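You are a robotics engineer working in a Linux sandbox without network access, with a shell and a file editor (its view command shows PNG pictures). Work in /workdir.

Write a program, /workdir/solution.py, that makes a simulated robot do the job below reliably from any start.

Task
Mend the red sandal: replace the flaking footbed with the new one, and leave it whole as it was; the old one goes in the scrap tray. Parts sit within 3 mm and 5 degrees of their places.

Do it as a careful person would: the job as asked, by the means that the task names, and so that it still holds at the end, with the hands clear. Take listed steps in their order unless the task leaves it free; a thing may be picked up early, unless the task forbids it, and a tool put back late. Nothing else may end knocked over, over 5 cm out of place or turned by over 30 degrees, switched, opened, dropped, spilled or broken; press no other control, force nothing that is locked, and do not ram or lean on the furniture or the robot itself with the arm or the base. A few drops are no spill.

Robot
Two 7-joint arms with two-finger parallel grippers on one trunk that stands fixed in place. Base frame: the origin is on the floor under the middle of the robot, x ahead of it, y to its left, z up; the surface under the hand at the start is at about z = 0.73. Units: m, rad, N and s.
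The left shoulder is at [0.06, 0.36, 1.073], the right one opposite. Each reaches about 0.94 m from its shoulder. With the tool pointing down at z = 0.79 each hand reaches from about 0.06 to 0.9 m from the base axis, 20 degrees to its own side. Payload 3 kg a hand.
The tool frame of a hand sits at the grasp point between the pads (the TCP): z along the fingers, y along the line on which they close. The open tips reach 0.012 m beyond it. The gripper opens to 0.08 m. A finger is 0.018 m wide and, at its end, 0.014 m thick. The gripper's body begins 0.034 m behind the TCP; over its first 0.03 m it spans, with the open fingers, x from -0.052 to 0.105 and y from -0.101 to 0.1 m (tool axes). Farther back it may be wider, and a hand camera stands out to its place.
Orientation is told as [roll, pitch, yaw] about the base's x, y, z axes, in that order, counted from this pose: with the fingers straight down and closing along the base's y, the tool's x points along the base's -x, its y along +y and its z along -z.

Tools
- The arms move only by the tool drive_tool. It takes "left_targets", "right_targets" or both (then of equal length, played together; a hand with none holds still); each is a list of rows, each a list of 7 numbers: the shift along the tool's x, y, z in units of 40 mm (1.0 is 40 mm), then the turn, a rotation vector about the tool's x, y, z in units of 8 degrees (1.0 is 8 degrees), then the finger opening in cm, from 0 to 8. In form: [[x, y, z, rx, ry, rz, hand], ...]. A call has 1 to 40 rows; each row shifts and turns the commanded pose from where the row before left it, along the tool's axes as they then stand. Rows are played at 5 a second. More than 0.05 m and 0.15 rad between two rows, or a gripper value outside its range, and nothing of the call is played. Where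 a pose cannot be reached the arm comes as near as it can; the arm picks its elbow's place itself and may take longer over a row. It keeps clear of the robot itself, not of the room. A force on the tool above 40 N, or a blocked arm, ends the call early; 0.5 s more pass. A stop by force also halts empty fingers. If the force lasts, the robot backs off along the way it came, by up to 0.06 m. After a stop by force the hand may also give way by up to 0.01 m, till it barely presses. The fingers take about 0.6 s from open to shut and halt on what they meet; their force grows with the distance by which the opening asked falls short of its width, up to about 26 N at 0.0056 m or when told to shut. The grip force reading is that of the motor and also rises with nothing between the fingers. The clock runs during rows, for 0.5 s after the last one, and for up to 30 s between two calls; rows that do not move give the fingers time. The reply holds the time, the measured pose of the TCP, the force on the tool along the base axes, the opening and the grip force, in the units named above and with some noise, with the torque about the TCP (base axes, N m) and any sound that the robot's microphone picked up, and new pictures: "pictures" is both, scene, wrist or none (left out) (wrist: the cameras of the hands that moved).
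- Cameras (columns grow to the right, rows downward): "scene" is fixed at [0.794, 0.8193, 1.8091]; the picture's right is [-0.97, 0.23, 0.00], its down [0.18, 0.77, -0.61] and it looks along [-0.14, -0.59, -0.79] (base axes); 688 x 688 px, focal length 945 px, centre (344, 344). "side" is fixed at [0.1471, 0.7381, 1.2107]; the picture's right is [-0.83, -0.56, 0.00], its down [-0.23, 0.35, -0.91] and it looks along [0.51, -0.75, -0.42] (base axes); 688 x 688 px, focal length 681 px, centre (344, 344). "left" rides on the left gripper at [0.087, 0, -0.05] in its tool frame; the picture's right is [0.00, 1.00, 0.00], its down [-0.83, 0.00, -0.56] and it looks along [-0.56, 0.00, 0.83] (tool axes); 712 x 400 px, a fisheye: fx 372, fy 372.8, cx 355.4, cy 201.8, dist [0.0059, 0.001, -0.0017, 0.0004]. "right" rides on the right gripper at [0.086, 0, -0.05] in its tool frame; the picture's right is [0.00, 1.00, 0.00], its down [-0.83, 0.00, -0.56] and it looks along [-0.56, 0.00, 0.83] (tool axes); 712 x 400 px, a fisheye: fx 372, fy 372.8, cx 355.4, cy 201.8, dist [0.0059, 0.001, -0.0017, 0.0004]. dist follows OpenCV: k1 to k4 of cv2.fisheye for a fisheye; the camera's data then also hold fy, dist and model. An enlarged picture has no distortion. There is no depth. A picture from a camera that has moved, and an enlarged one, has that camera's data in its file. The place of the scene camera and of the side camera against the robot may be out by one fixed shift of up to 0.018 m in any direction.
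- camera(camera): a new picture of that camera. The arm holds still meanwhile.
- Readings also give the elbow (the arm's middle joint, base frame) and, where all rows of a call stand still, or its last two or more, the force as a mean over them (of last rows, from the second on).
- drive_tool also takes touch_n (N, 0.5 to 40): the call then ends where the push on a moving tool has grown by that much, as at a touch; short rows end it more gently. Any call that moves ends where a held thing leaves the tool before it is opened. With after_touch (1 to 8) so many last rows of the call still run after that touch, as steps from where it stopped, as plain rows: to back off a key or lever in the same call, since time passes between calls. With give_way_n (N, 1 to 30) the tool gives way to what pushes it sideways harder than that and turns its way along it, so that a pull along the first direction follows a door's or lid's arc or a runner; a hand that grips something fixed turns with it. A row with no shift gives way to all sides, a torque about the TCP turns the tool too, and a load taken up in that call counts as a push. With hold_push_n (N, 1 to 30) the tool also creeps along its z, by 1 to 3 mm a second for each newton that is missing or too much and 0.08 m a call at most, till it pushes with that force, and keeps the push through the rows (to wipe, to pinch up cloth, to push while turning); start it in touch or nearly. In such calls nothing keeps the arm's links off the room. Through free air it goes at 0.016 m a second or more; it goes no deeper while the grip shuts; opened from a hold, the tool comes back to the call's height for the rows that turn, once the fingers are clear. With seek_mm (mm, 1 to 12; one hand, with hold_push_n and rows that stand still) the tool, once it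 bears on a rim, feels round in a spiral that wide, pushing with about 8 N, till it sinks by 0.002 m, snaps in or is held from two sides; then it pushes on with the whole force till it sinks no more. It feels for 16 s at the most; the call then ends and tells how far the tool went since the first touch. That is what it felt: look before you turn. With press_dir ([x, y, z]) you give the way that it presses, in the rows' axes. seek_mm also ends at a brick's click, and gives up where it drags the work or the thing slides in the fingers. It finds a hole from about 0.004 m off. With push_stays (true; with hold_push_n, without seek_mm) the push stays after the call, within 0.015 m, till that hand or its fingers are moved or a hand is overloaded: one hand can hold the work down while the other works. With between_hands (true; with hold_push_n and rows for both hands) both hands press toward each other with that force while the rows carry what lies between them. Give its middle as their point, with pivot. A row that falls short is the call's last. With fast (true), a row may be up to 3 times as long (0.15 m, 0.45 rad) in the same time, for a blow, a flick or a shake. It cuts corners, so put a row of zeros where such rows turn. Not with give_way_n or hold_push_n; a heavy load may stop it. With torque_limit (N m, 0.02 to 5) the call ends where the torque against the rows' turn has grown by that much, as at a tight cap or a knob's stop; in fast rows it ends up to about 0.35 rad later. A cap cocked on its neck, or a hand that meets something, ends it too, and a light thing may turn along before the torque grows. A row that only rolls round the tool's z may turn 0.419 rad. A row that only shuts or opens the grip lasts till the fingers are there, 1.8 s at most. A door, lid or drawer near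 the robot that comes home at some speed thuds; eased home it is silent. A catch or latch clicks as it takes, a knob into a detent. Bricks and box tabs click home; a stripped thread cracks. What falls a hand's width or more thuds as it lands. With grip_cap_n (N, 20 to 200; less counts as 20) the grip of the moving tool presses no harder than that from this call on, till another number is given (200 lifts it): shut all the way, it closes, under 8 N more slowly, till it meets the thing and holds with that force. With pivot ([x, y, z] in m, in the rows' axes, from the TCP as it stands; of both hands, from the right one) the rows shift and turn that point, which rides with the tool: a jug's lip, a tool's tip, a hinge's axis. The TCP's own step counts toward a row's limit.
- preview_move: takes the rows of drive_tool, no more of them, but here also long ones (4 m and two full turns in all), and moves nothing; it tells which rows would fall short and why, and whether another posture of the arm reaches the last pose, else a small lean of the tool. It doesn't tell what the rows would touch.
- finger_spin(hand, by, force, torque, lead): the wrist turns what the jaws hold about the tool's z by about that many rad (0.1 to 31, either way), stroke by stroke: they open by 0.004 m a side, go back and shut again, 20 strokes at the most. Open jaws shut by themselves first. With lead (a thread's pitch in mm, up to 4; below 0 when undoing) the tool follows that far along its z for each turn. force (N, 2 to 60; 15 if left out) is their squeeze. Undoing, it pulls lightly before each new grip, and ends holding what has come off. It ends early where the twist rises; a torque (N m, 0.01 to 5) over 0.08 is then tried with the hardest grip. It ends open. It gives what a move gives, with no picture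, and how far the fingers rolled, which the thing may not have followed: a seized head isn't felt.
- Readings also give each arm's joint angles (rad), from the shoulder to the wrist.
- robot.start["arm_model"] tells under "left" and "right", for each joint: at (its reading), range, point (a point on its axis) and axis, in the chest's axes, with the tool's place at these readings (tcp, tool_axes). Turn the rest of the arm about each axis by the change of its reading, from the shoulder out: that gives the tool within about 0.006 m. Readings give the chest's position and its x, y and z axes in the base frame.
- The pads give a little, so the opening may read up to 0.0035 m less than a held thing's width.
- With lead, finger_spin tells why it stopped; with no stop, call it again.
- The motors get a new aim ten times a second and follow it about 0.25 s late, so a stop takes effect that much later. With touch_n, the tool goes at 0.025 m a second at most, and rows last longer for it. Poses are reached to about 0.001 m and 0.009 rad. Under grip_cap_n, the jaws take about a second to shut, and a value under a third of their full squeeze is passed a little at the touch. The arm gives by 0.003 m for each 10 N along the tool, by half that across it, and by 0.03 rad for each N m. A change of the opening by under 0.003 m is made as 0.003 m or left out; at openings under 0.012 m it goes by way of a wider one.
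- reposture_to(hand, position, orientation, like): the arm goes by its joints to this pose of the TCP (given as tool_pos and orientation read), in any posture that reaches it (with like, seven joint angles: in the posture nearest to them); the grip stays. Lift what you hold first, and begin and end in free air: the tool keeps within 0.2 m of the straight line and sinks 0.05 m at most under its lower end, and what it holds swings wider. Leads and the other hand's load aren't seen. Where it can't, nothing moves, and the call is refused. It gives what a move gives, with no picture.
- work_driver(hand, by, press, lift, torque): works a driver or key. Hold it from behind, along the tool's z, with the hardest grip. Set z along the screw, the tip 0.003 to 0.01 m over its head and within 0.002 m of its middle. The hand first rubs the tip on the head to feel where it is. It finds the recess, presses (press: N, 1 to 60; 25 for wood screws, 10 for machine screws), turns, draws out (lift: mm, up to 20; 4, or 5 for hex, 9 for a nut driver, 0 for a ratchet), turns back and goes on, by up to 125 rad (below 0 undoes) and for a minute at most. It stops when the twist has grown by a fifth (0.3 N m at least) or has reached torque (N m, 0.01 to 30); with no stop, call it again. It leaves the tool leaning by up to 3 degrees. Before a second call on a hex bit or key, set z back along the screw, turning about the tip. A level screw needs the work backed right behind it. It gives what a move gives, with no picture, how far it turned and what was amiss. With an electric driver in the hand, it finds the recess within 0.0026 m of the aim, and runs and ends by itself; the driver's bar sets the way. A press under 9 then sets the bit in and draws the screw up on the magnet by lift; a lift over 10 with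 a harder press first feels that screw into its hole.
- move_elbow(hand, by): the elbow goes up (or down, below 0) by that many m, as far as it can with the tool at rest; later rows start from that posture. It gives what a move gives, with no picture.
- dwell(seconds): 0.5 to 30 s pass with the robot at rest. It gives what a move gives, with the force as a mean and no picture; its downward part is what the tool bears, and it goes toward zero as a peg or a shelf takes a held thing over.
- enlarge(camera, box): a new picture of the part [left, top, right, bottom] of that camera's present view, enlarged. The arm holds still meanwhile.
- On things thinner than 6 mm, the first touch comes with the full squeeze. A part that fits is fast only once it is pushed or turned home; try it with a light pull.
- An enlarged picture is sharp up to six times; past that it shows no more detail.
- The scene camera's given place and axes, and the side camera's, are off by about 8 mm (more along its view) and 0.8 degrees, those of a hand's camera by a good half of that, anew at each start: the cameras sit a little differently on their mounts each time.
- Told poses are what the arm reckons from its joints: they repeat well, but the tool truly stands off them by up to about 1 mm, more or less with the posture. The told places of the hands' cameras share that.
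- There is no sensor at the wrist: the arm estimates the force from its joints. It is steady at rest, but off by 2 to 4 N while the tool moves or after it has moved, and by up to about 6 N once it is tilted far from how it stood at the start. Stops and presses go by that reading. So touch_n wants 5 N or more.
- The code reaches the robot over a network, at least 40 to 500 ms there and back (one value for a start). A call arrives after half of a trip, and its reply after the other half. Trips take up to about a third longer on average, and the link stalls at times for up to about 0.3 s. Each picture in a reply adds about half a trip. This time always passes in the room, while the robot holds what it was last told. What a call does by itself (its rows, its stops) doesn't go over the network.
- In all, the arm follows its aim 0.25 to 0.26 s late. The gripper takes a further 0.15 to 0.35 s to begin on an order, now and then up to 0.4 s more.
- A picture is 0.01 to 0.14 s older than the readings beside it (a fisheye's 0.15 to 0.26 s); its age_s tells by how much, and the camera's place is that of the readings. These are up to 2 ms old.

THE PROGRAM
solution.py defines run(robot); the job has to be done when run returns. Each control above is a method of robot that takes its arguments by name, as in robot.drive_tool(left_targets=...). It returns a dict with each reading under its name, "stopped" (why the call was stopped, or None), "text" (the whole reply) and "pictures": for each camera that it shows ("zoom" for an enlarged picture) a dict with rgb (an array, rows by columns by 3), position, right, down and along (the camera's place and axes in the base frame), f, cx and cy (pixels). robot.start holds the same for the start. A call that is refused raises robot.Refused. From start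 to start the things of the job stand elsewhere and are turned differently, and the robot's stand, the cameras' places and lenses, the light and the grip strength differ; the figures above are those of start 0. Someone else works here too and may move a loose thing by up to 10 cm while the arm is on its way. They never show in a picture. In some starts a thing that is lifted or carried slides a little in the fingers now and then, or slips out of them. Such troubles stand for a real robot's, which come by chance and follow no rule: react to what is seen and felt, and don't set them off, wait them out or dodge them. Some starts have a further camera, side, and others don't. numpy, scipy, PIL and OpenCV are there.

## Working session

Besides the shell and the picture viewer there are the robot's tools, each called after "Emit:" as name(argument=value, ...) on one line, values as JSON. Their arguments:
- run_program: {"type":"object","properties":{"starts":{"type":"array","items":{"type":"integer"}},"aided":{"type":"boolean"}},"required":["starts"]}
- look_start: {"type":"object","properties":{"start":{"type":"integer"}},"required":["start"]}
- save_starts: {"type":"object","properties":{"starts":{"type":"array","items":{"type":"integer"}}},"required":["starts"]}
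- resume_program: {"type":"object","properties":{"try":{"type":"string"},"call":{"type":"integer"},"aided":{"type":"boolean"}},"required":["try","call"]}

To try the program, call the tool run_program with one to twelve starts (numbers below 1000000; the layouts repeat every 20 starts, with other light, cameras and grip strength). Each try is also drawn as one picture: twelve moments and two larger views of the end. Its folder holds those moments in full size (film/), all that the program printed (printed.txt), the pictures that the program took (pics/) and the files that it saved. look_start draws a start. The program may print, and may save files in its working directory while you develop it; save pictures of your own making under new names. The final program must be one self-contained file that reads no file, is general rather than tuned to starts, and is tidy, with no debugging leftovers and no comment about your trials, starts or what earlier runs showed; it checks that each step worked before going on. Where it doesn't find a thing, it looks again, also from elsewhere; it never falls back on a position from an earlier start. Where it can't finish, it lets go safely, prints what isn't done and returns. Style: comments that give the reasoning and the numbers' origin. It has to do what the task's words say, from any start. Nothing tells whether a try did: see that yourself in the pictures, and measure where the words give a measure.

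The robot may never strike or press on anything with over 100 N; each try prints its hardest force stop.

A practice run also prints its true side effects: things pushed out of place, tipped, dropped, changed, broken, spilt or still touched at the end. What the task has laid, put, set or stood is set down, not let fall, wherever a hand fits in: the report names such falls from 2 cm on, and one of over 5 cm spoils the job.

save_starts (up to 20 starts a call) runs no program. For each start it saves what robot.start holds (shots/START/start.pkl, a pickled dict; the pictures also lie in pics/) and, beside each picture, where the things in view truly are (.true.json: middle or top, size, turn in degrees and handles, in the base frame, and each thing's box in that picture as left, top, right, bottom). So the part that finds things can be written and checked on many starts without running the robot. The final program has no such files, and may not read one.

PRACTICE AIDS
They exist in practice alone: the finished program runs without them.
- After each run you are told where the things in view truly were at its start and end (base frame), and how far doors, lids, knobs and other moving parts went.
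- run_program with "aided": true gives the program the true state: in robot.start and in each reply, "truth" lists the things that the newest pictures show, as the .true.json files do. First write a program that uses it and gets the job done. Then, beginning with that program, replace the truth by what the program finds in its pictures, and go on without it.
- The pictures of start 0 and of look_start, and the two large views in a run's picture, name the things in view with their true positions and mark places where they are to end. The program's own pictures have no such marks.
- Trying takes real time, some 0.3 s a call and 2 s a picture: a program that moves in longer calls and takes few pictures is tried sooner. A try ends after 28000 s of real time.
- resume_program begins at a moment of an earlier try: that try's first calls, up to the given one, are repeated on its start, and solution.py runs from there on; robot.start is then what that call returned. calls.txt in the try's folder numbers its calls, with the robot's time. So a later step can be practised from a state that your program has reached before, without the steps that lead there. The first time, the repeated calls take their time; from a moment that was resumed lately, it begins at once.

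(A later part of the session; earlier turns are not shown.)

View /tmp/m.png

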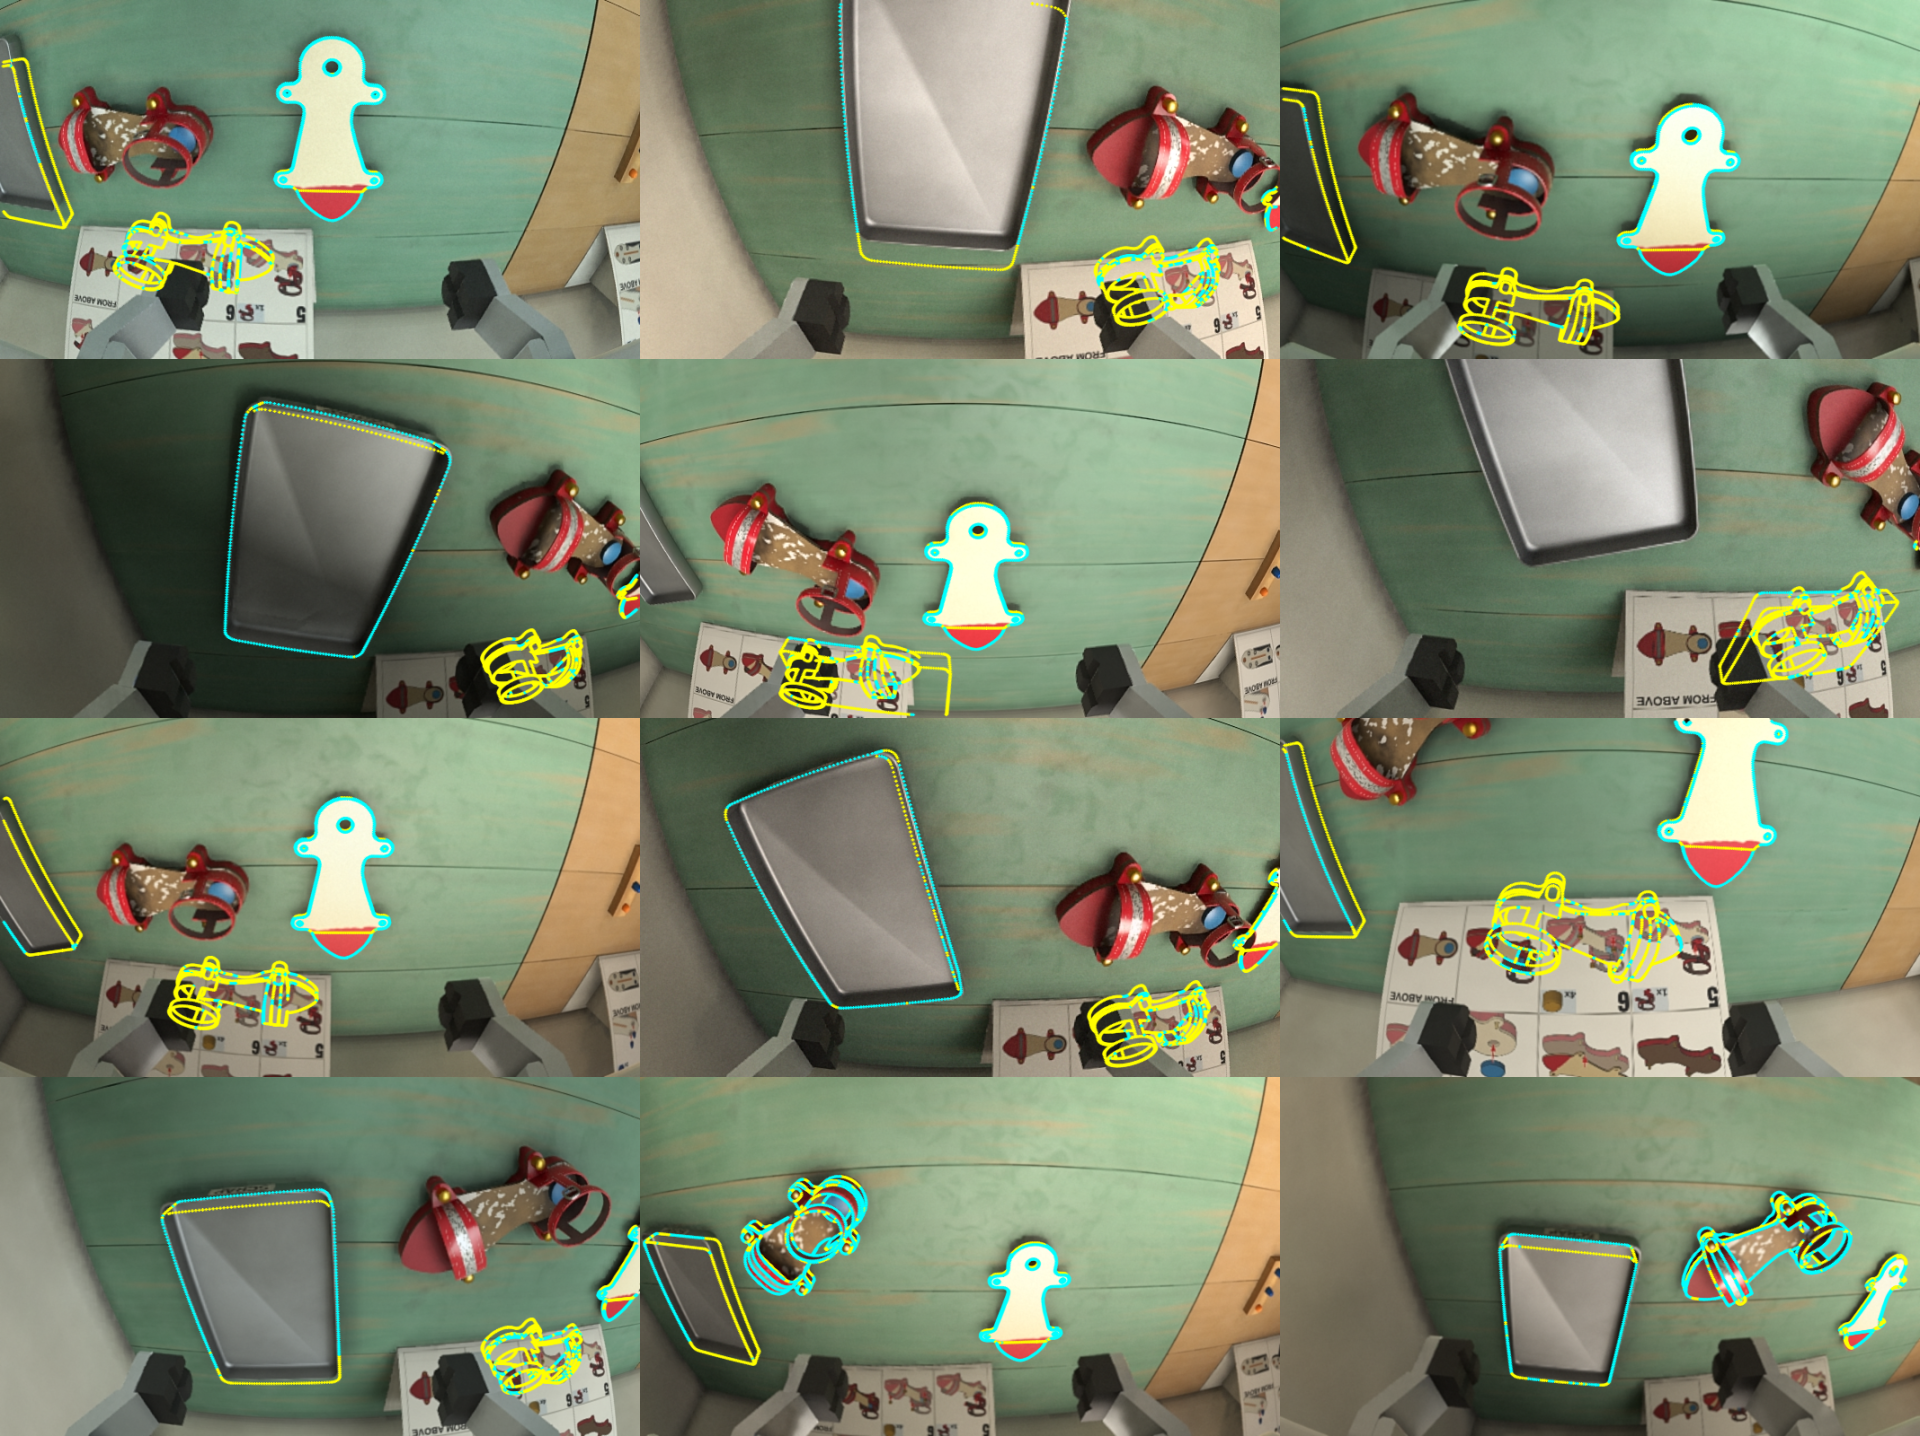

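```bash
cd /workdir; ls; ls src dev runs; wc -l src/*; cat src/a_geom.py
```

```text
dev
pics
runs
shots
solution.py
src
start0
dev:
base.py
cal0.py
cal0L.npy
e1.py
e2.py
e3.py
e4.py
e5.py
e6.py
e7.py
fb_outline.npy
geo.py
lib.py
meas1.py
models0.py
mont.py
nfpose.npy
stat0.py
stat1.py
t_find.py
vm.py

runs:
002_start0
003_start0
004_start0
005_start0
006_start0
007_start0
008_start0
009_start0

src:
a_geom.py
b_parts.py
c_view.py
  203 src/a_geom.py
  114 src/b_parts.py
  286 src/c_view.py
  603 total
import cv2
import numpy as np
from scipy.ndimage import gaussian_filter1d
from scipy.spatial import Delaunay, cKDTree
from scipy.spatial.transform import Rotation

MM = 1e-3
DEG = np.pi / 180
UP = np.array([0.0, 0.0, 1.0])


# ---------------------------------------------------------------------------------------------
# Poses: 4 x 4 matrices, metres
# ---------------------------------------------------------------------------------------------

def shift(x=0.0, y=0.0, z=0.0):
    T = np.eye(4)
    T[:3, 3] = x, y, z
    return T


def turn(x=0.0, y=0.0, z=0.0):
    """Turn by a rotation vector."""
    T = np.eye(4)
    T[:3, :3] = Rotation.from_rotvec([x, y, z]).as_matrix()
    return T


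def step(d):
    """Three shifts and a rotation vector as a pose."""
    return shift(*d[:3]) @ turn(*d[3:6])


def inv(T):
    return np.linalg.inv(T)


def apply(T, points):
    return np.asarray(points) @ T[:3, :3].T + T[:3, 3]


def unit(v):
    return v / np.maximum(np.linalg.norm(v, axis=-1, keepdims=True), 1e-12)


def wrap(angle, middle=0.0):
    return (angle - middle + np.pi) % (2 * np.pi) - np.pi + middle


def heading(T):
    return np.arctan2(T[1, 0], T[0, 0])


def lean(T):
    """Angle between a pose's z axis and the vertical."""
    return np.arccos(np.clip(T[2, 2], -1, 1))


def distance(A, B):
    return np.linalg.norm(A[:3, 3] - B[:3, 3])


def angle(A, B):
    return Rotation.from_matrix(A[:3, :3].T @ B[:3, :3]).magnitude()


# ---------------------------------------------------------------------------------------------
# Meshes. A solid is (vertices in mm, triangles, a colour for each triangle).
# ---------------------------------------------------------------------------------------------

# Paints. BLANK faces take up room and hide things, but their edges are not looked for.
ANY, RED, CREAM, BROWN, BLUE, BRASS, GREY, DARK, WHITE, BLANK = range(10)


def loft(rings, colours, closed=False, ends=None):
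    """Skin over cross-sections (sections x points x 3). The colours broadcast over
    (section, point); ends that do not join up are capped with fans."""
    rings = np.asarray(rings, float)
    n, m = rings.shape[:2]
    i, j = np.meshgrid(np.arange(n if closed else n - 1), np.arange(m), indexing='ij')
    a, b = i * m + j, i * m + (j + 1) % m
    c, d = (i + 1) % n * m + (j + 1) % m, (i + 1) % n * m + j
    faces = np.concatenate([np.stack([a, b, c], -1), np.stack([a, c, d], -1)]).reshape(-1, 3)
    colours = np.broadcast_to(colours, i.shape)
    paint = np.tile(colours.ravel(), 2)
    vertices = rings.reshape(-1, 3)
    if not closed:
        k, last = np.arange(m), (n - 1) * m
        vertices = np.vstack([vertices, rings[0].mean(0), rings[-1].mean(0)])
        faces = np.vstack([faces, np.c_[(k + 1) % m, k, np.full(m, n * m)],
                           np.c_[last + k, last + (k + 1) % m, np.full(m, n * m + 1)]])
        paint = np.r_[paint, np.repeat(ends or colours[[0, -1], 0], m)]
    return vertices, faces, paint


def circle(x, y, radius, n=20):
    a = np.arange(n) * 2 * np.pi / n
    return np.c_[x + radius * np.cos(a), y + radius * np.sin(a)]


def level(outline, z):
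    return np.c_[outline, np.full(len(outline), z)]


def lathe(profile, colour, x=0.0, y=0.0, n=24):
    """Round solid from (radius, height) pairs."""
    return loft([level(circle(x, y, r, n), z) for r, z in profile], colour)


def block(x, y, z, colour):
    outline = [(x[0], y[0]), (x[1], y[0]), (x[1], y[1]), (x[0], y[1])]
    return loft([level(outline, z[0]), level(outline, z[1])], colour)


def plate(outline, holes, z, top, side):
    """Flat solid with holes between two heights; all outlines run anticlockwise."""
    loops = [np.asarray(outline, float)] + [hole[::-1] for hole in holes]
    points = np.vstack(loops)
    n = len(points)
    triangles = Delaunay(points).simplices
    contours = [loop.astype(np.float32) for loop in loops]
    inside = [sum(cv2.pointPolygonTest(c, tuple(middle), False) > 0 for c in contours) == 1
              for middle in points[triangles].mean(1)]
    triangles = triangles[inside]
    first = np.cumsum([0] + [len(loop) for loop in loops])
    a = np.arange(n)
    b = np.concatenate([np.roll(a[lo:hi], -1) for lo, hi in zip(first, first[1:])])
    faces = np.vstack([triangles + n, triangles[:, ::-1], np.c_[a, b, b + n], np.c_[a, b + n, a + n]])
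    paint = np.r_[np.full(2 * len(triangles), top), np.full(2 * n, side)]
    return np.vstack([level(points, z[0]), level(points, z[1])]), faces, paint


def moved(solid, x=0.0, y=0.0, z=0.0):
    return (solid[0] + [x, y, z],) + solid[1:]


def mirrored(solid):
    return (solid[0] * [1, -1, 1],) + solid[1:]


class Mesh:
    """Solids joined into one rigid shape, with points along its edges (for fitting it to
    pictures) and over its skin (for the search by colour and for clearance)."""

    def __init__(self, solids, spacing, creases=False):
        self.solids = solids
        vertices, faces, count = [], [], 0
        for v, f, _ in solids:
            outward = np.linalg.det(v[f]).sum() > 0
            vertices.append(v * MM)
            faces.append((f if outward else f[:, ::-1]) + count)
            count += len(v)
        self.vertices, self.faces = np.vstack(vertices), np.vstack(faces)
        self.paint = np.concatenate([solid[2] for solid in solids])
        corners = self.vertices[self.faces]
        cross = np.cross(corners[:, 1] - corners[:, 0], corners[:, 2] - corners[:, 0])
        self.normals, self.middles = unit(cross), corners.mean(1)
        self.centre = (self.vertices.min(0) + self.vertices.max(0)) / 2
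        self.radius = np.linalg.norm(self.vertices - self.centre, axis=1).max()
        self._sample_edges(spacing * MM, creases)
        self._sample_skin(corners, np.linalg.norm(cross, axis=1))

    def _sample_edges(self, spacing, creases):
        ends = np.sort(self.faces[:, [[0, 1], [1, 2], [2, 0]]].reshape(-1, 2), axis=1)
        order = np.lexsort(ends.T)
        twin = np.flatnonzero((ends[order[1:]] == ends[order[:-1]]).all(1))
        ends, sides = ends[order[twin]], np.c_[order[twin], order[twin + 1]] // 3
        bend = (self.normals[sides[:, 0]] * self.normals[sides[:, 1]]).sum(1)
        painted = (self.paint[sides[:, 0]] != self.paint[sides[:, 1]]) | (creases & (bend < np.cos(35 * DEG)))
        keep = (painted | (bend < np.cos(2 * DEG))) & (self.paint[sides] != BLANK).all(1)
        ends, sides, painted = ends[keep], sides[keep], painted[keep]
        along = self.vertices[ends[:, 1]] - self.vertices[ends[:, 0]]
        length = np.linalg.norm(along, axis=1)
        count = np.ceil(length / spacing + 1e-9).astype(int)
        edge = np.repeat(np.arange(len(ends)), count)
        part = np.concatenate([(np.arange(k) + 0.5) / k for k in count])
        self.points = self.vertices[ends[edge, 0]] + part[:, None] * along[edge]
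        self.tangents, self.sides = unit(along)[edge], sides[edge]
        self.lengths, self.painted = (length / count)[edge], painted[edge]
        self.dev = ends[edge], part

    def _sample_skin(self, corners, areas, n=1500):
        random = np.random.default_rng(0)
        self.skin_faces = random.choice(len(areas), n, p=areas / areas.sum())
        self.skin = np.einsum('nk,nkj->nj', random.dirichlet([1, 1, 1], n), corners[self.skin_faces])


def hidden(points, triangles):
    """Which points, in a camera's frame, lie more than 0.7 mm behind one of the triangles."""
    a, b, c = triangles[:, 0], triangles[:, 1], triangles[:, 2]
    normal = np.cross(b - a, c - a)
    offset = (normal * a).sum(1)
    facing = offset < 0
    a, b, c, normal, offset = (v[facing] for v in (a, b, c, normal, offset))
    rays = unit(points)
    within = np.ones((len(points), len(a)), bool)
    for p, q in ((a, b), (b, c), (c, a)):
        within &= rays @ np.cross(p, q).T <= 0
    i, j = np.nonzero(within)
    depth = offset[j] / np.minimum((rays[i] * normal[j]).sum(1), -1e-20)
    covered = np.zeros(len(points), bool)
    covered[i[depth < np.linalg.norm(points[i], axis=1) - 0.7 * MM]] = True
    return covered
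```

```bash
cd /workdir; cat src/b_parts.py; cat src/c_view.py
```

```text
# ---------------------------------------------------------------------------------------------
# The things of the job. All sizes are in mm and were measured in the hand cameras' pictures.
# Each thing's origin is the middle of its underside; x points to the toe.
# ---------------------------------------------------------------------------------------------

POSTS = [(-60, 49), (55, 58), (-60, -49), (55, -58)]
SOLE_TOP, FOOTBED_TOP, TAB_TOP = 19, 24, 27
OUTLINE = np.array([pair.split(',') for pair in """
    122.5,7.1 120.9,12.4 117.3,18.2 111.3,24.6 103.2,31.6 96,36.5 88.3,40.6 80.5,43.1
    72.5,44.4 68.8,46.6 67.1,49.2 65.7,51.7 65.2,59.8 63.9,63.4 61.7,65.6 59.4,67.4 54.4,68.5
    49.3,66.8 45.9,63.5 44.5,59.6 44.3,52.4 43.6,49.3 42,46.3 39.2,44.1 1.3,30.7 -16.7,25.7
    -26.2,23.8 -36.9,24.1 -42.4,25.3 -46.1,27.1 -48.1,30.1 -49.5,33.2 -49.4,49.5 -50.9,54.3
    -53.7,57.2 -57.1,59.1 -60.4,59.4 -64.2,58.7 -67.1,56.5 -69.5,53.6 -70.4,49.9 -70.8,41.4
    -72.4,38.5 -74.7,35.7 -79.5,34.1 -92.2,34.3 -99,33 -106.3,29.8 -112.9,24.3 -117.2,18.8
    -120.2,12.8 -122.3,4.9 -122.5,-2.4 -121.6,-8.5 -119.5,-14.5 -116.5,-19.9 -112.1,-25.2
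    -106.1,-30 -98.8,-33.1 -91.6,-34.3 -79.5,-34.1 -75.2,-35.6 -73,-37.9 -71,-40.9 -70.4,-50
    -69.6,-53.6 -66.7,-56.9 -63.8,-58.8 -60.8,-59.4 -57.8,-59.2 -54.9,-58 -52.5,-56.3
    -50.9,-54 -49.6,-50.9 -49.5,-39.5 -48.2,-35.3 -46.1,-32.9 -43.3,-30.8 -40,-30.3
    -36.4,-30.1 -25,-31.9 38.2,-45.6 41.1,-47.4 43.3,-50.5 44.3,-53.5 44.6,-60.2 46.5,-64.5
    50.4,-67.4 55.3,-68.6 60.6,-66.9 62.7,-64.9 64.5,-62.6 65.5,-59 65.5,-48.7 67.8,-43.8
    71.4,-41.3 80.5,-38.3 87.7,-34.8 94.8,-30.1 102.9,-23.1 110.6,-15.3 117.7,-6.3 121.4,0.8
    """.split()], float)


def subdivided(outline, longest):
    return np.vstack([np.linspace(a, b, int(np.linalg.norm(b - a) // longest) + 1, endpoint=False)
                      for a, b in zip(outline, np.roll(outline, -1, axis=0))])


def post_solid(x=0.0, y=0.0):
    return lathe([(2.8, 0), (2.8, 12), (1.5, 15)], BRASS, x, y, n=12)


def sole_solids():
    """The footbed's outline with a scalloped waist, on a thin dark outsole, with four posts."""
    x, y = subdivided(OUTLINE, 6).T
    waist = np.where((x > -45) & (x < 40), 20.8 + (x + 10) ** 2 / 75, np.inf)
    outline = np.c_[x, np.clip(y, -waist, waist)]
    return ([plate(outline, [], (4, SOLE_TOP), BROWN, RED), block((-105, 90), (-19, 19), (0, 4), BLANK)]
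            + [moved(post_solid(*post), z=SOLE_TOP) for post in POSTS])


def footbed_solids(paint):
    holes = [circle(x, y, 3.5, 12) for x, y in POSTS] + [circle(-90, 0, 8.9)]
    vertices, faces, paints = plate(subdivided(OUTLINE, 9), holes, (0.2, 4.9), paint, ANY)
    toe = (vertices[faces, 0].mean(1) > 66) & (paints == paint)
    return [(vertices, faces, np.where(toe, RED, paints))]


def tab_solids(x, y, root, back, front):
    """A strap's two flat tabs, each with a hole for a post at (x, +-y)."""
    a = np.linspace(0.15, np.pi - 0.15, 11)
    end = np.c_[x + 10.5 * np.cos(a), y + 10.5 * np.sin(a)]
    outline = subdivided(np.vstack([[(back, root), (front, root)], end]), 8)
    tab = plate(outline, [circle(x, y, 3.55, 12)], (0, 3), RED, RED)
    return [tab, mirrored(tab)]


def toe_strap_solids():
    """An arch that widens towards its top, with a pale stripe down the middle."""
    u = np.linspace(0, np.pi, 29)
    u -= 0.175 * np.sin(4 * u)
    y, z = 45 * np.sign(np.cos(u)) * abs(np.cos(u)) ** 0.66, 40.7 * abs(np.sin(u)) ** 0.85
    along = unit(np.gradient(np.c_[y, z], axis=0))
    inner = np.c_[y - 2.2 * along[:, 1], np.maximum(z + 2.2 * along[:, 0], 0)]
    half = 14.6 + 4.4 * z / 40.7
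    rings = [np.c_[k * half, y, z] for k in (-1, -0.34, 0.34, 1)] + [np.c_[k * half, inner] for k in (1, -1)]
    return [loft(np.stack(rings, 1), [RED, WHITE, RED, RED, DARK, RED])] + tab_solids(0, 58, 44, -14.8, 14.8)


def band_solid(path, z, closed=False):
    """Upright leather, 1.9 mm thick and lined inside, along an anticlockwise path."""
    along = unit(np.roll(path, -1, axis=0) - np.roll(path, 1, axis=0) if closed else np.gradient(path, axis=0))
    inner = path - 1.9 * along[:, ::-1] * [1, -1]
    rings = [level(path, z[0]), level(path, z[1]), level(inner, z[1]), level(inner, z[0])]
    return loft(np.stack(rings, 1), [RED, RED, DARK, RED], closed)


def ankle_strap_solids():
    """A heel cup, two uprights and an oval ring with a buckle."""
    ring = band_solid(circle(0, 0, 1, 36) * [41.2, 31.2] + [1, 0], (52, 64), closed=True)
    heel = circle(0, 0, 1, 36)[9:28] * [37.6, 33.1] + [-3.9, 0]
    cup = band_solid(np.vstack([[(32, 30.9), (2, 33)], heel, [(2, -33), (32, -30.9)]]), (0, 23.7))
    upright = loft([level([(x, y), (x + 14, y), (x + 14, y - 1.9), (x, y - 1.9)], z)
                    for x, y, z in [(-3.4, 32.9, 23.7), (-5.4, 32, 52)]], [RED, RED, DARK, RED], ends=(BLANK, BLANK))
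    buckle = block((7, 26), (-36, -30), (49, 65), BLANK)
    return [ring, cup, upright, mirrored(upright), buckle] + tab_solids(18, 49, 31, 2.6, 33.1)


def tray_solids():
    """A shallow pan with sloping walls and rounded corners."""
    def rim(inset, z):
        corner = circle(136, 78.5, 14 - inset, 16)[:5]
        return level(np.vstack([corner, corner[::-1] * [-1, 1], -corner, corner[::-1] * [1, -1]]), z)
    return [loft([rim(3, 0), rim(0, 30), rim(3, 30), rim(6, 4)], GREY)]


def finger_solids():
    """One finger in the tool frame, its pad's face at y = 0: a dark pad on a white shank."""
    corner = circle(4, 6.6, 4.8, 16)[:5]
    half = np.vstack([[(8.8, -6.2)], corner])
    profile = np.vstack([half, half[::-1] * [-1, 1]])
    n = len(profile)
    tip = loft([np.insert(profile, 1, y, axis=1) for y in (0, 9.3, 14.1)],
               [[DARK] * n, [WHITE] * (n - 1) + [BLANK]], ends=(DARK, WHITE))
    shank = loft([level([(-9, a), (9, a), (9, b), (-9, b)], z) for a, b, z in [(8.3, 16, -6.3), (20, 36, -34)]], BLANK)
    return [tip, shank]


CAP_PROFILE = [(0.3, 8), (2.9, 8), (2.9, 0), (6.8, 0), (6.8, 8), (6.6, 10.1), (3.6, 11.7), (0.5, 12.1)]
PAD_PROFILE = [(8, 0), (8, 5), (18, 5), (18, 13.1), (10, 14.5), (1, 15)]

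FINGER = Mesh(finger_solids(), 1.0)
POST = Mesh([post_solid()], 0.7)
# ---------------------------------------------------------------------------------------------
# Pictures
# ---------------------------------------------------------------------------------------------

# A hand's camera in the tool frame as described (x right, y down, z along the view).
MOUNT = shift(0.0865, 0, -0.05) @ turn(z=90 * DEG) @ turn(x=-34.24 * DEG)


def ramp(value, low, high):
    return np.clip((value - low) / (high - low), 0, 1)


def pick_up(image, uv, outside=None):
    """Values of an image at a 2-D array of pixel places."""
    uv = uv.astype(np.float32)
    border = cv2.BORDER_REPLICATE if outside is None else cv2.BORDER_CONSTANT
    return cv2.remap(image, uv[..., 0], uv[..., 1], cv2.INTER_LINEAR, borderMode=border,
                     borderValue=outside or 0)


class Camera:
    """What is learnt about one camera: how it really sits on its mount, and its colour cast."""

    def __init__(self):
        self.mount = MOUNT
        self.tint = None

    def learn_tint(self, redness, blueness):
        """The table fills most of a picture from above, so its hue is the commonest one."""
        count, a, b = np.histogram2d(redness.ravel(), blueness.ravel(), 50, [[-0.6, -0.05], [-0.6, 0.1]])
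        i, j = np.unravel_index(cv2.GaussianBlur(count, (0, 0), 2).argmax(), count.shape)
        self.tint = a[i:i + 2].mean(), b[j:j + 2].mean()


class View:
    """One picture of a hand's camera, with the place and the opening of that hand.

    The camera is placed from the tool's reading, since moves are made in that frame and the
    picture's own place stands off it by a millimetre or two; its axes are told more finely."""

    def __init__(self, picture, camera, tool_place, gap):
        self.lens, self.camera, self.gap = picture, camera, gap
        self.rgb = picture['rgb'].astype(np.float32)
        axes = np.c_[picture['right'], picture['down'], picture['along']] @ MOUNT[:3, :3].T
        self.tool = shift(*tool_place) @ turn(*Rotation.from_matrix(axes).as_rotvec())
        self._colours = None

    @property
    def pose(self):
        return self.tool @ self.camera.mount

    def pixels(self, points):
        """Pixel places of points in the camera's frame."""
        lens = self.lens
        x, y, z = points[..., 0], points[..., 1], points[..., 2]
        if lens.get('model') == 'fisheye':
            radius = np.maximum(np.hypot(x, y), 1e-9)
            theta = np.arctan2(radius, z)
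            scale = theta * np.polyval(list(lens['dist'])[::-1] + [1], theta ** 2) / radius
        else:
            scale = 1 / np.maximum(z, 1e-6)
        return np.stack([lens['cx'] + lens['f'] * x * scale,
                         lens['cy'] + lens.get('fy', lens['f']) * y * scale], -1)

    def project(self, points):
        return self.pixels(apply(inv(self.pose), points))

    def shows(self, uv, margin=3):
        size = np.array(self.rgb.shape[1::-1])
        return ((uv > margin) & (uv < size - 1 - margin)).all(-1)

    def colour(self, paint):
        """How well each pixel suits a paint, from 0 to 1; ANY is whatever is not table.
        Hues are log ratios to green, counted from the table's, which takes out light and cast.
        Gloss bleaches leather and brass to white, so white counts half for those."""
        if self._colours is None:
            log = np.log(cv2.GaussianBlur(self.rgb, (0, 0), 0.8) + 8)
            a, b = log[..., 0] - log[..., 1], log[..., 2] - log[..., 1]
            if self.camera.tint is None:
                self.camera.learn_tint(a, b)
            a, b = a - np.float32(self.camera.tint[0]), b - np.float32(self.camera.tint[1])
            light = log.max(-1)
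            burnt = ramp(log.min(-1), np.log(215), np.log(245))
            thing = np.maximum.reduce([ramp(a, 0.10, 0.20), ramp(b, 0.20, 0.35), ramp(-b, 0.25, 0.45), burnt])
            pale = thing * ramp(a, 0.75, 0.5) * ramp(a, -0.15, 0) * ramp(b, -0.55, -0.35)
            white = pale * ramp(light, np.log(110), np.log(170))
            red = ramp(a, 0.35, 0.7) * ramp(b, -0.25, -0.05)
            brass = ramp(-b, 0.3, 0.6) * ramp(a, 1.2, 0.9)
            self._colours = {
                ANY: thing,
                RED: np.maximum(red, 0.5 * white),
                CREAM: white,
                BROWN: np.maximum(ramp(a, 0.15, 0.3) * ramp(a, 1.0, 0.7), white),
                BLUE: ramp(b, 0.25, 0.45) * ramp(a, 0.1, -0.1),
                BRASS: np.maximum(brass, 0.3 * white),
                GREY: pale * ramp(b, -0.02, 0.08),
                DARK: ramp(light, np.log(150), np.log(100)),
                WHITE: ramp(light, np.log(70), np.log(120)) * ramp(a, 0.75, 0.5)}
        return self._colours[paint].astype(np.float32)


# ---------------------------------------------------------------------------------------------
# Fitting a mesh to the edges in pictures
# ---------------------------------------------------------------------------------------------

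class Probes:
    """Short lines across the visible outlines and paint borders of a mesh in one view,
    and the picture's edges along each of them: their offsets (m) and strengths (0 to 1)."""

    def __init__(self, view, mesh, seen, covers, most=600):
        """seen is the mesh's pose in the camera's frame; covers are triangles in front of it."""
        eye = inv(seen)[:3, 3]
        front = ((eye - mesh.middles) * mesh.normals).sum(1)[mesh.sides] > 0
        index = np.flatnonzero((front[:, 0] != front[:, 1]) | (front[:, 0] & mesh.painted))
        index = index[view.shows(view.pixels(apply(seen, mesh.points[index])))]
        index = index[::len(index) // (2 * most) + 1]
        own = apply(seen, mesh.vertices)[mesh.faces]
        index = index[~hidden(apply(seen, mesh.points[index]), np.concatenate([own, covers]))]
        face = np.where(front[index, 0], mesh.sides[index, 0], mesh.sides[index, 1])
        self.view, self.index, self.points = view, index, mesh.points[index]
        self.paint, self.outline = mesh.paint[face], ~front[index].all(1)
        self.uv = view.pixels(apply(seen, self.points))
        along = view.pixels(apply(seen, self.points + 0.1 * MM * mesh.tangents[index])) - self.uv
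        self.along = unit(along)
        self.metres = np.linalg.norm(self.points - eye, axis=1) / view.lens['f']
        self.weight = mesh.lengths[index] * np.minimum(np.linalg.norm(along, axis=1) * self.metres / (0.1 * MM), 1)
        across = self.along[:, ::-1] * [1, -1]
        inward = view.pixels(apply(seen, self.points + 0.02 * (mesh.middles[face] - self.points))) - self.uv
        self.across = across * np.where((across * inward).sum(1) > 0, -1, 1)[:, None]

    def offsets(self, seen):
        """How far another pose moves each point across its line."""
        return ((self.view.pixels(apply(seen, self.points)) - self.uv) * self.across).sum(1) * self.metres

    def read(self, reach, keep=8):
        """An edge is strong if it has contrast (4 grey levels a pixel is half strength, several
        times the grain) and if the paint that belongs there lies just inside it but not outside."""
        if len(self.uv) == 0:
            return np.zeros((0, keep)), np.zeros((0, keep))
        half = int(np.clip(reach / np.median(self.metres), 5, 70)) + 3
        line = self.uv[:, None] + np.arange(-half, half + 1)[:, None] * self.across[:, None]
        profile = sum(pick_up(self.view.rgb, line + k * self.along[:, None]) for k in (-1.5, 0, 1.5)) / 3
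        slope = np.linalg.norm(gaussian_filter1d(profile, 0.9, axis=1, order=1, mode='nearest'), axis=2)
        before, here, after = slope[:, :-2], slope[:, 1:-1], slope[:, 2:]
        place = np.arange(1 - half, half) + 0.5 * (before - after) / np.minimum(before - 2 * here + after, -1e-6)
        suits = np.zeros_like(here)
        for paint in np.unique(self.paint):
            rows = self.paint == paint
            painted = pick_up(self.view.colour(paint), line[rows])
            inside, outside = (np.roll(painted, k, axis=1)[:, 1:-1] for k in (2, -2))
            suits[rows] = (0.3 + 0.7 * inside) * (1 - 0.6 * outside * self.outline[rows, None])
        strength = (here > before) * (here >= after) * here ** 2 / (here ** 2 + 16) * suits
        best = np.argsort(-strength, axis=1)[:, :keep]
        return (np.take_along_axis(place, best, 1) * self.metres[:, None], np.take_along_axis(strength, best, 1))


def align(sightings, spread, rounds=3, guesses=1500):
    """Find the parameters that lay meshes on their edges in pictures.

    A sighting is (view, mesh, seen, covers), where seen(parameters) is the mesh's pose in the
    camera's frame. spread is how far each parameter may be from zero (one standard deviation).
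    Returns the parameters and the support: the share of the outline that lies on an edge."""
    spread = np.asarray(spread, float)
    n = len(spread)
    x, support = np.zeros(n), 0.0
    random = np.random.default_rng(0)
    for count in range(rounds):
        probes = [Probes(view, mesh, seen(x * spread), covers) for view, mesh, seen, covers in sightings]
        if sum(len(p.uv) for p in probes) < 12:
            return x * spread, 0.0
        slopes = np.vstack([np.stack([p.offsets(s[2]((x + 0.01 * e) * spread)) / 0.01 for e in np.eye(n)], 1)
                            for p, s in zip(probes, sightings)])
        swing = np.sqrt((slopes ** 2).sum(1).mean()) * 0.35 ** count
        places, strengths = map(np.vstack, zip(*[p.read(2.5 * swing + MM) for p in probes]))
        weight = np.concatenate([p.weight for p in probes])
        # Edges are good to 0.7 pixel, the meshes to 0.25 mm.
        blur = np.hypot(0.7 * np.concatenate([p.metres for p in probes]), 0.25 * MM)

        def matches(d, width, rows=slice(None)):
            miss = places[rows, :, None] - (slopes[rows] @ d.T)[:, None]
            return strengths[rows, :, None] * np.exp(-0.5 * (miss / width[rows, None, None]) ** 2)

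        # Random tries first, so that a stitch or a shadow nearby does not catch the outline.
        d, width = np.zeros(n), swing
        few = slice(None, None, len(weight) // 250 + 1)
        for scatter in (1.0, 0.4, 0.15) if count == 0 and guesses else ():
            tries = d + scatter * random.normal(size=(guesses, n)) * (np.arange(guesses) > 0)[:, None]
            width = 0.3 * scatter * swing
            score = weight[few] @ matches(tries, np.hypot(blur, width), few).max(1) / weight[few].sum()
            d = tries[np.argmax(score - 0.002 * (tries ** 2).sum(1))]
        # Then least squares on soft matches that tighten; 4 mm of outline count as one reading.
        for width in min(width, 0.5 * swing) * np.r_[0.7 ** np.arange(6), 0, 0, 0]:
            wide = np.hypot(blur, width)
            share = matches(d[None], 1.5 * wide)[..., 0]
            total = share.sum(1)
            trust = weight / (4 * MM) * total / (total + 0.2) / wide ** 2
            aim = (share * places).sum(1) / np.maximum(total, 1e-9)
            d = np.linalg.solve((slopes.T * trust) @ slopes + np.eye(n), slopes.T @ (trust * aim) - x)
        x = x + d
        support = weight @ matches(d[None], 1.5 * blur).max(1)[:, 0] / weight.sum()
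        align.dev = probes, places, strengths, slopes, d, blur, weight
    return x * spread, support


def fingers(gap):
    """The two fingers' poses in the tool frame."""
    return [shift(y=gap / 2), shift(y=-gap / 2) @ turn(z=np.pi)]


def triangles_in(view, shapes):
    """The triangles of the hand's own fingers and of (mesh, pose) pairs, in the camera's frame."""
    shapes = list(shapes) + [(FINGER, view.tool @ T) for T in fingers(view.gap)]
    return np.concatenate([apply(inv(view.pose) @ T, mesh.vertices)[mesh.faces] for mesh, T in shapes])


def fit(mesh, pose, views, spread, frame=None, others=(), **options):
    """Correct a pose by the pictures. The spread (three shifts, three turns) counts in the given
    frame, by default in the base's axes about the mesh's origin. Returns the pose and its support."""
    frame = shift(*pose[:3, 3]) if frame is None else frame
    local = inv(frame) @ pose

    def sighting(view):
        into = inv(view.pose) @ frame
        return view, mesh, lambda d: into @ step(d) @ local, triangles_in(view, others)

    d, support = align([sighting(view) for view in views], spread, **options)
    return frame @ step(d) @ local, support


def calibrate(views, mesh=None, pose=None):
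    """Find how the cameras sit on their mounts (up to 8 mm and a degree off). The fingers pin
    down the camera's place; a mesh seen from several sides adds its axes, and gets its own pose."""
    cameras = list({id(view.camera): view.camera for view in views}.values())
    rough = [4 * MM] * 3 + [0.5 * DEG] * 3
    fine = [1 * MM] * 3 + [0.5 * DEG] * 3
    spread = (rough if mesh is None else fine) * len(cameras) + [1.5 * MM] * 3 + [0.1 * DEG] * 2 + [1 * DEG]
    sightings = []
    for view in views:
        k = 6 * cameras.index(view.camera)

        def eye(d, k=k, mount=view.camera.mount):
            # Turning about the tool's point leaves the fingers where they are in the picture.
            return inv(step(d[k:k + 6]) @ mount)

        for T in fingers(view.gap):
            sightings.append((view, FINGER, lambda d, eye=eye, T=T: eye(d) @ T, np.zeros((0, 3, 3))))
        if mesh is not None:
            sightings.append((view, mesh, lambda d, eye=eye, T=inv(view.tool) @ pose: eye(d) @ T @ step(d[-6:]),
                              triangles_in(view, [])))
    d, support = align(sightings, spread, rounds=4)
    for k, camera in enumerate(cameras):
        camera.mount = step(d[6 * k:6 * k + 6]) @ camera.mount
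    return (None if mesh is None else pose @ step(d[-6:])), support


def candidates(mesh, views, rest, yaws, places, most):
    """The poses, out of all yaws of a resting pose at all places, whose colours suit the pictures
    best: the skin that faces up shows its paint, no skin shows table, and beside it is table."""
    skin = apply(rest, mesh.skin)
    sky = shift(z=-5)
    paints = mesh.paint[mesh.skin_faces]
    bare = ~hidden(apply(sky, skin), apply(sky @ rest, mesh.vertices)[mesh.faces]) & (paints != BLANK)
    top, paints = skin[bare][:70], paints[bare][:70]
    gap = np.clip(mesh.radius / 8, 3 * MM, 12 * MM)
    beside = (skin[:300, None, :2] + circle(0, 0, 1.3 * gap, 6)).reshape(-1, 2)
    beside = level(beside[cKDTree(skin[:, :2]).query(beside)[0] > gap][:400:8], skin[:, 2].min())
    points = np.vstack([top, skin[:40], beside])
    paints = np.r_[paints, np.full(40 + len(beside), ANY)]
    weights = np.r_[np.full(len(top), 0.6 / len(top)), np.full(40, 0.4 / 40), np.full(len(beside), -0.4 / len(beside))]
    scores = np.zeros((len(yaws), len(places)))
    for view in views:
        into = inv(view.pose)
        maps = {paint: cv2.GaussianBlur(view.colour(paint), (0, 0), 1.5) for paint in np.unique(paints)}
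        origins = apply(into, places).astype(np.float32)
        for i, yaw in enumerate(yaws):
            offsets = (points @ (into @ turn(z=yaw))[:3, :3].T).astype(np.float32)
            uv = view.pixels(offsets[:, None] + origins)
            for paint, image in maps.items():
                scores[i] += weights[paints == paint] @ pick_up(image, uv[paints == paint], outside=0.3) / len(views)
    found = []
    for _ in range(most):
        i, j = np.unravel_index(scores.argmax(), scores.shape)
        found.append((scores[i, j], shift(*places[j]) @ turn(z=yaws[i]) @ rest))
        near = np.linalg.norm(places - places[j], axis=1) < 0.3 * mesh.radius + 5 * MM
        scores[np.ix_(abs(wrap(yaws - yaws[i])) < 25 * DEG, near)] = -1
    return found
```

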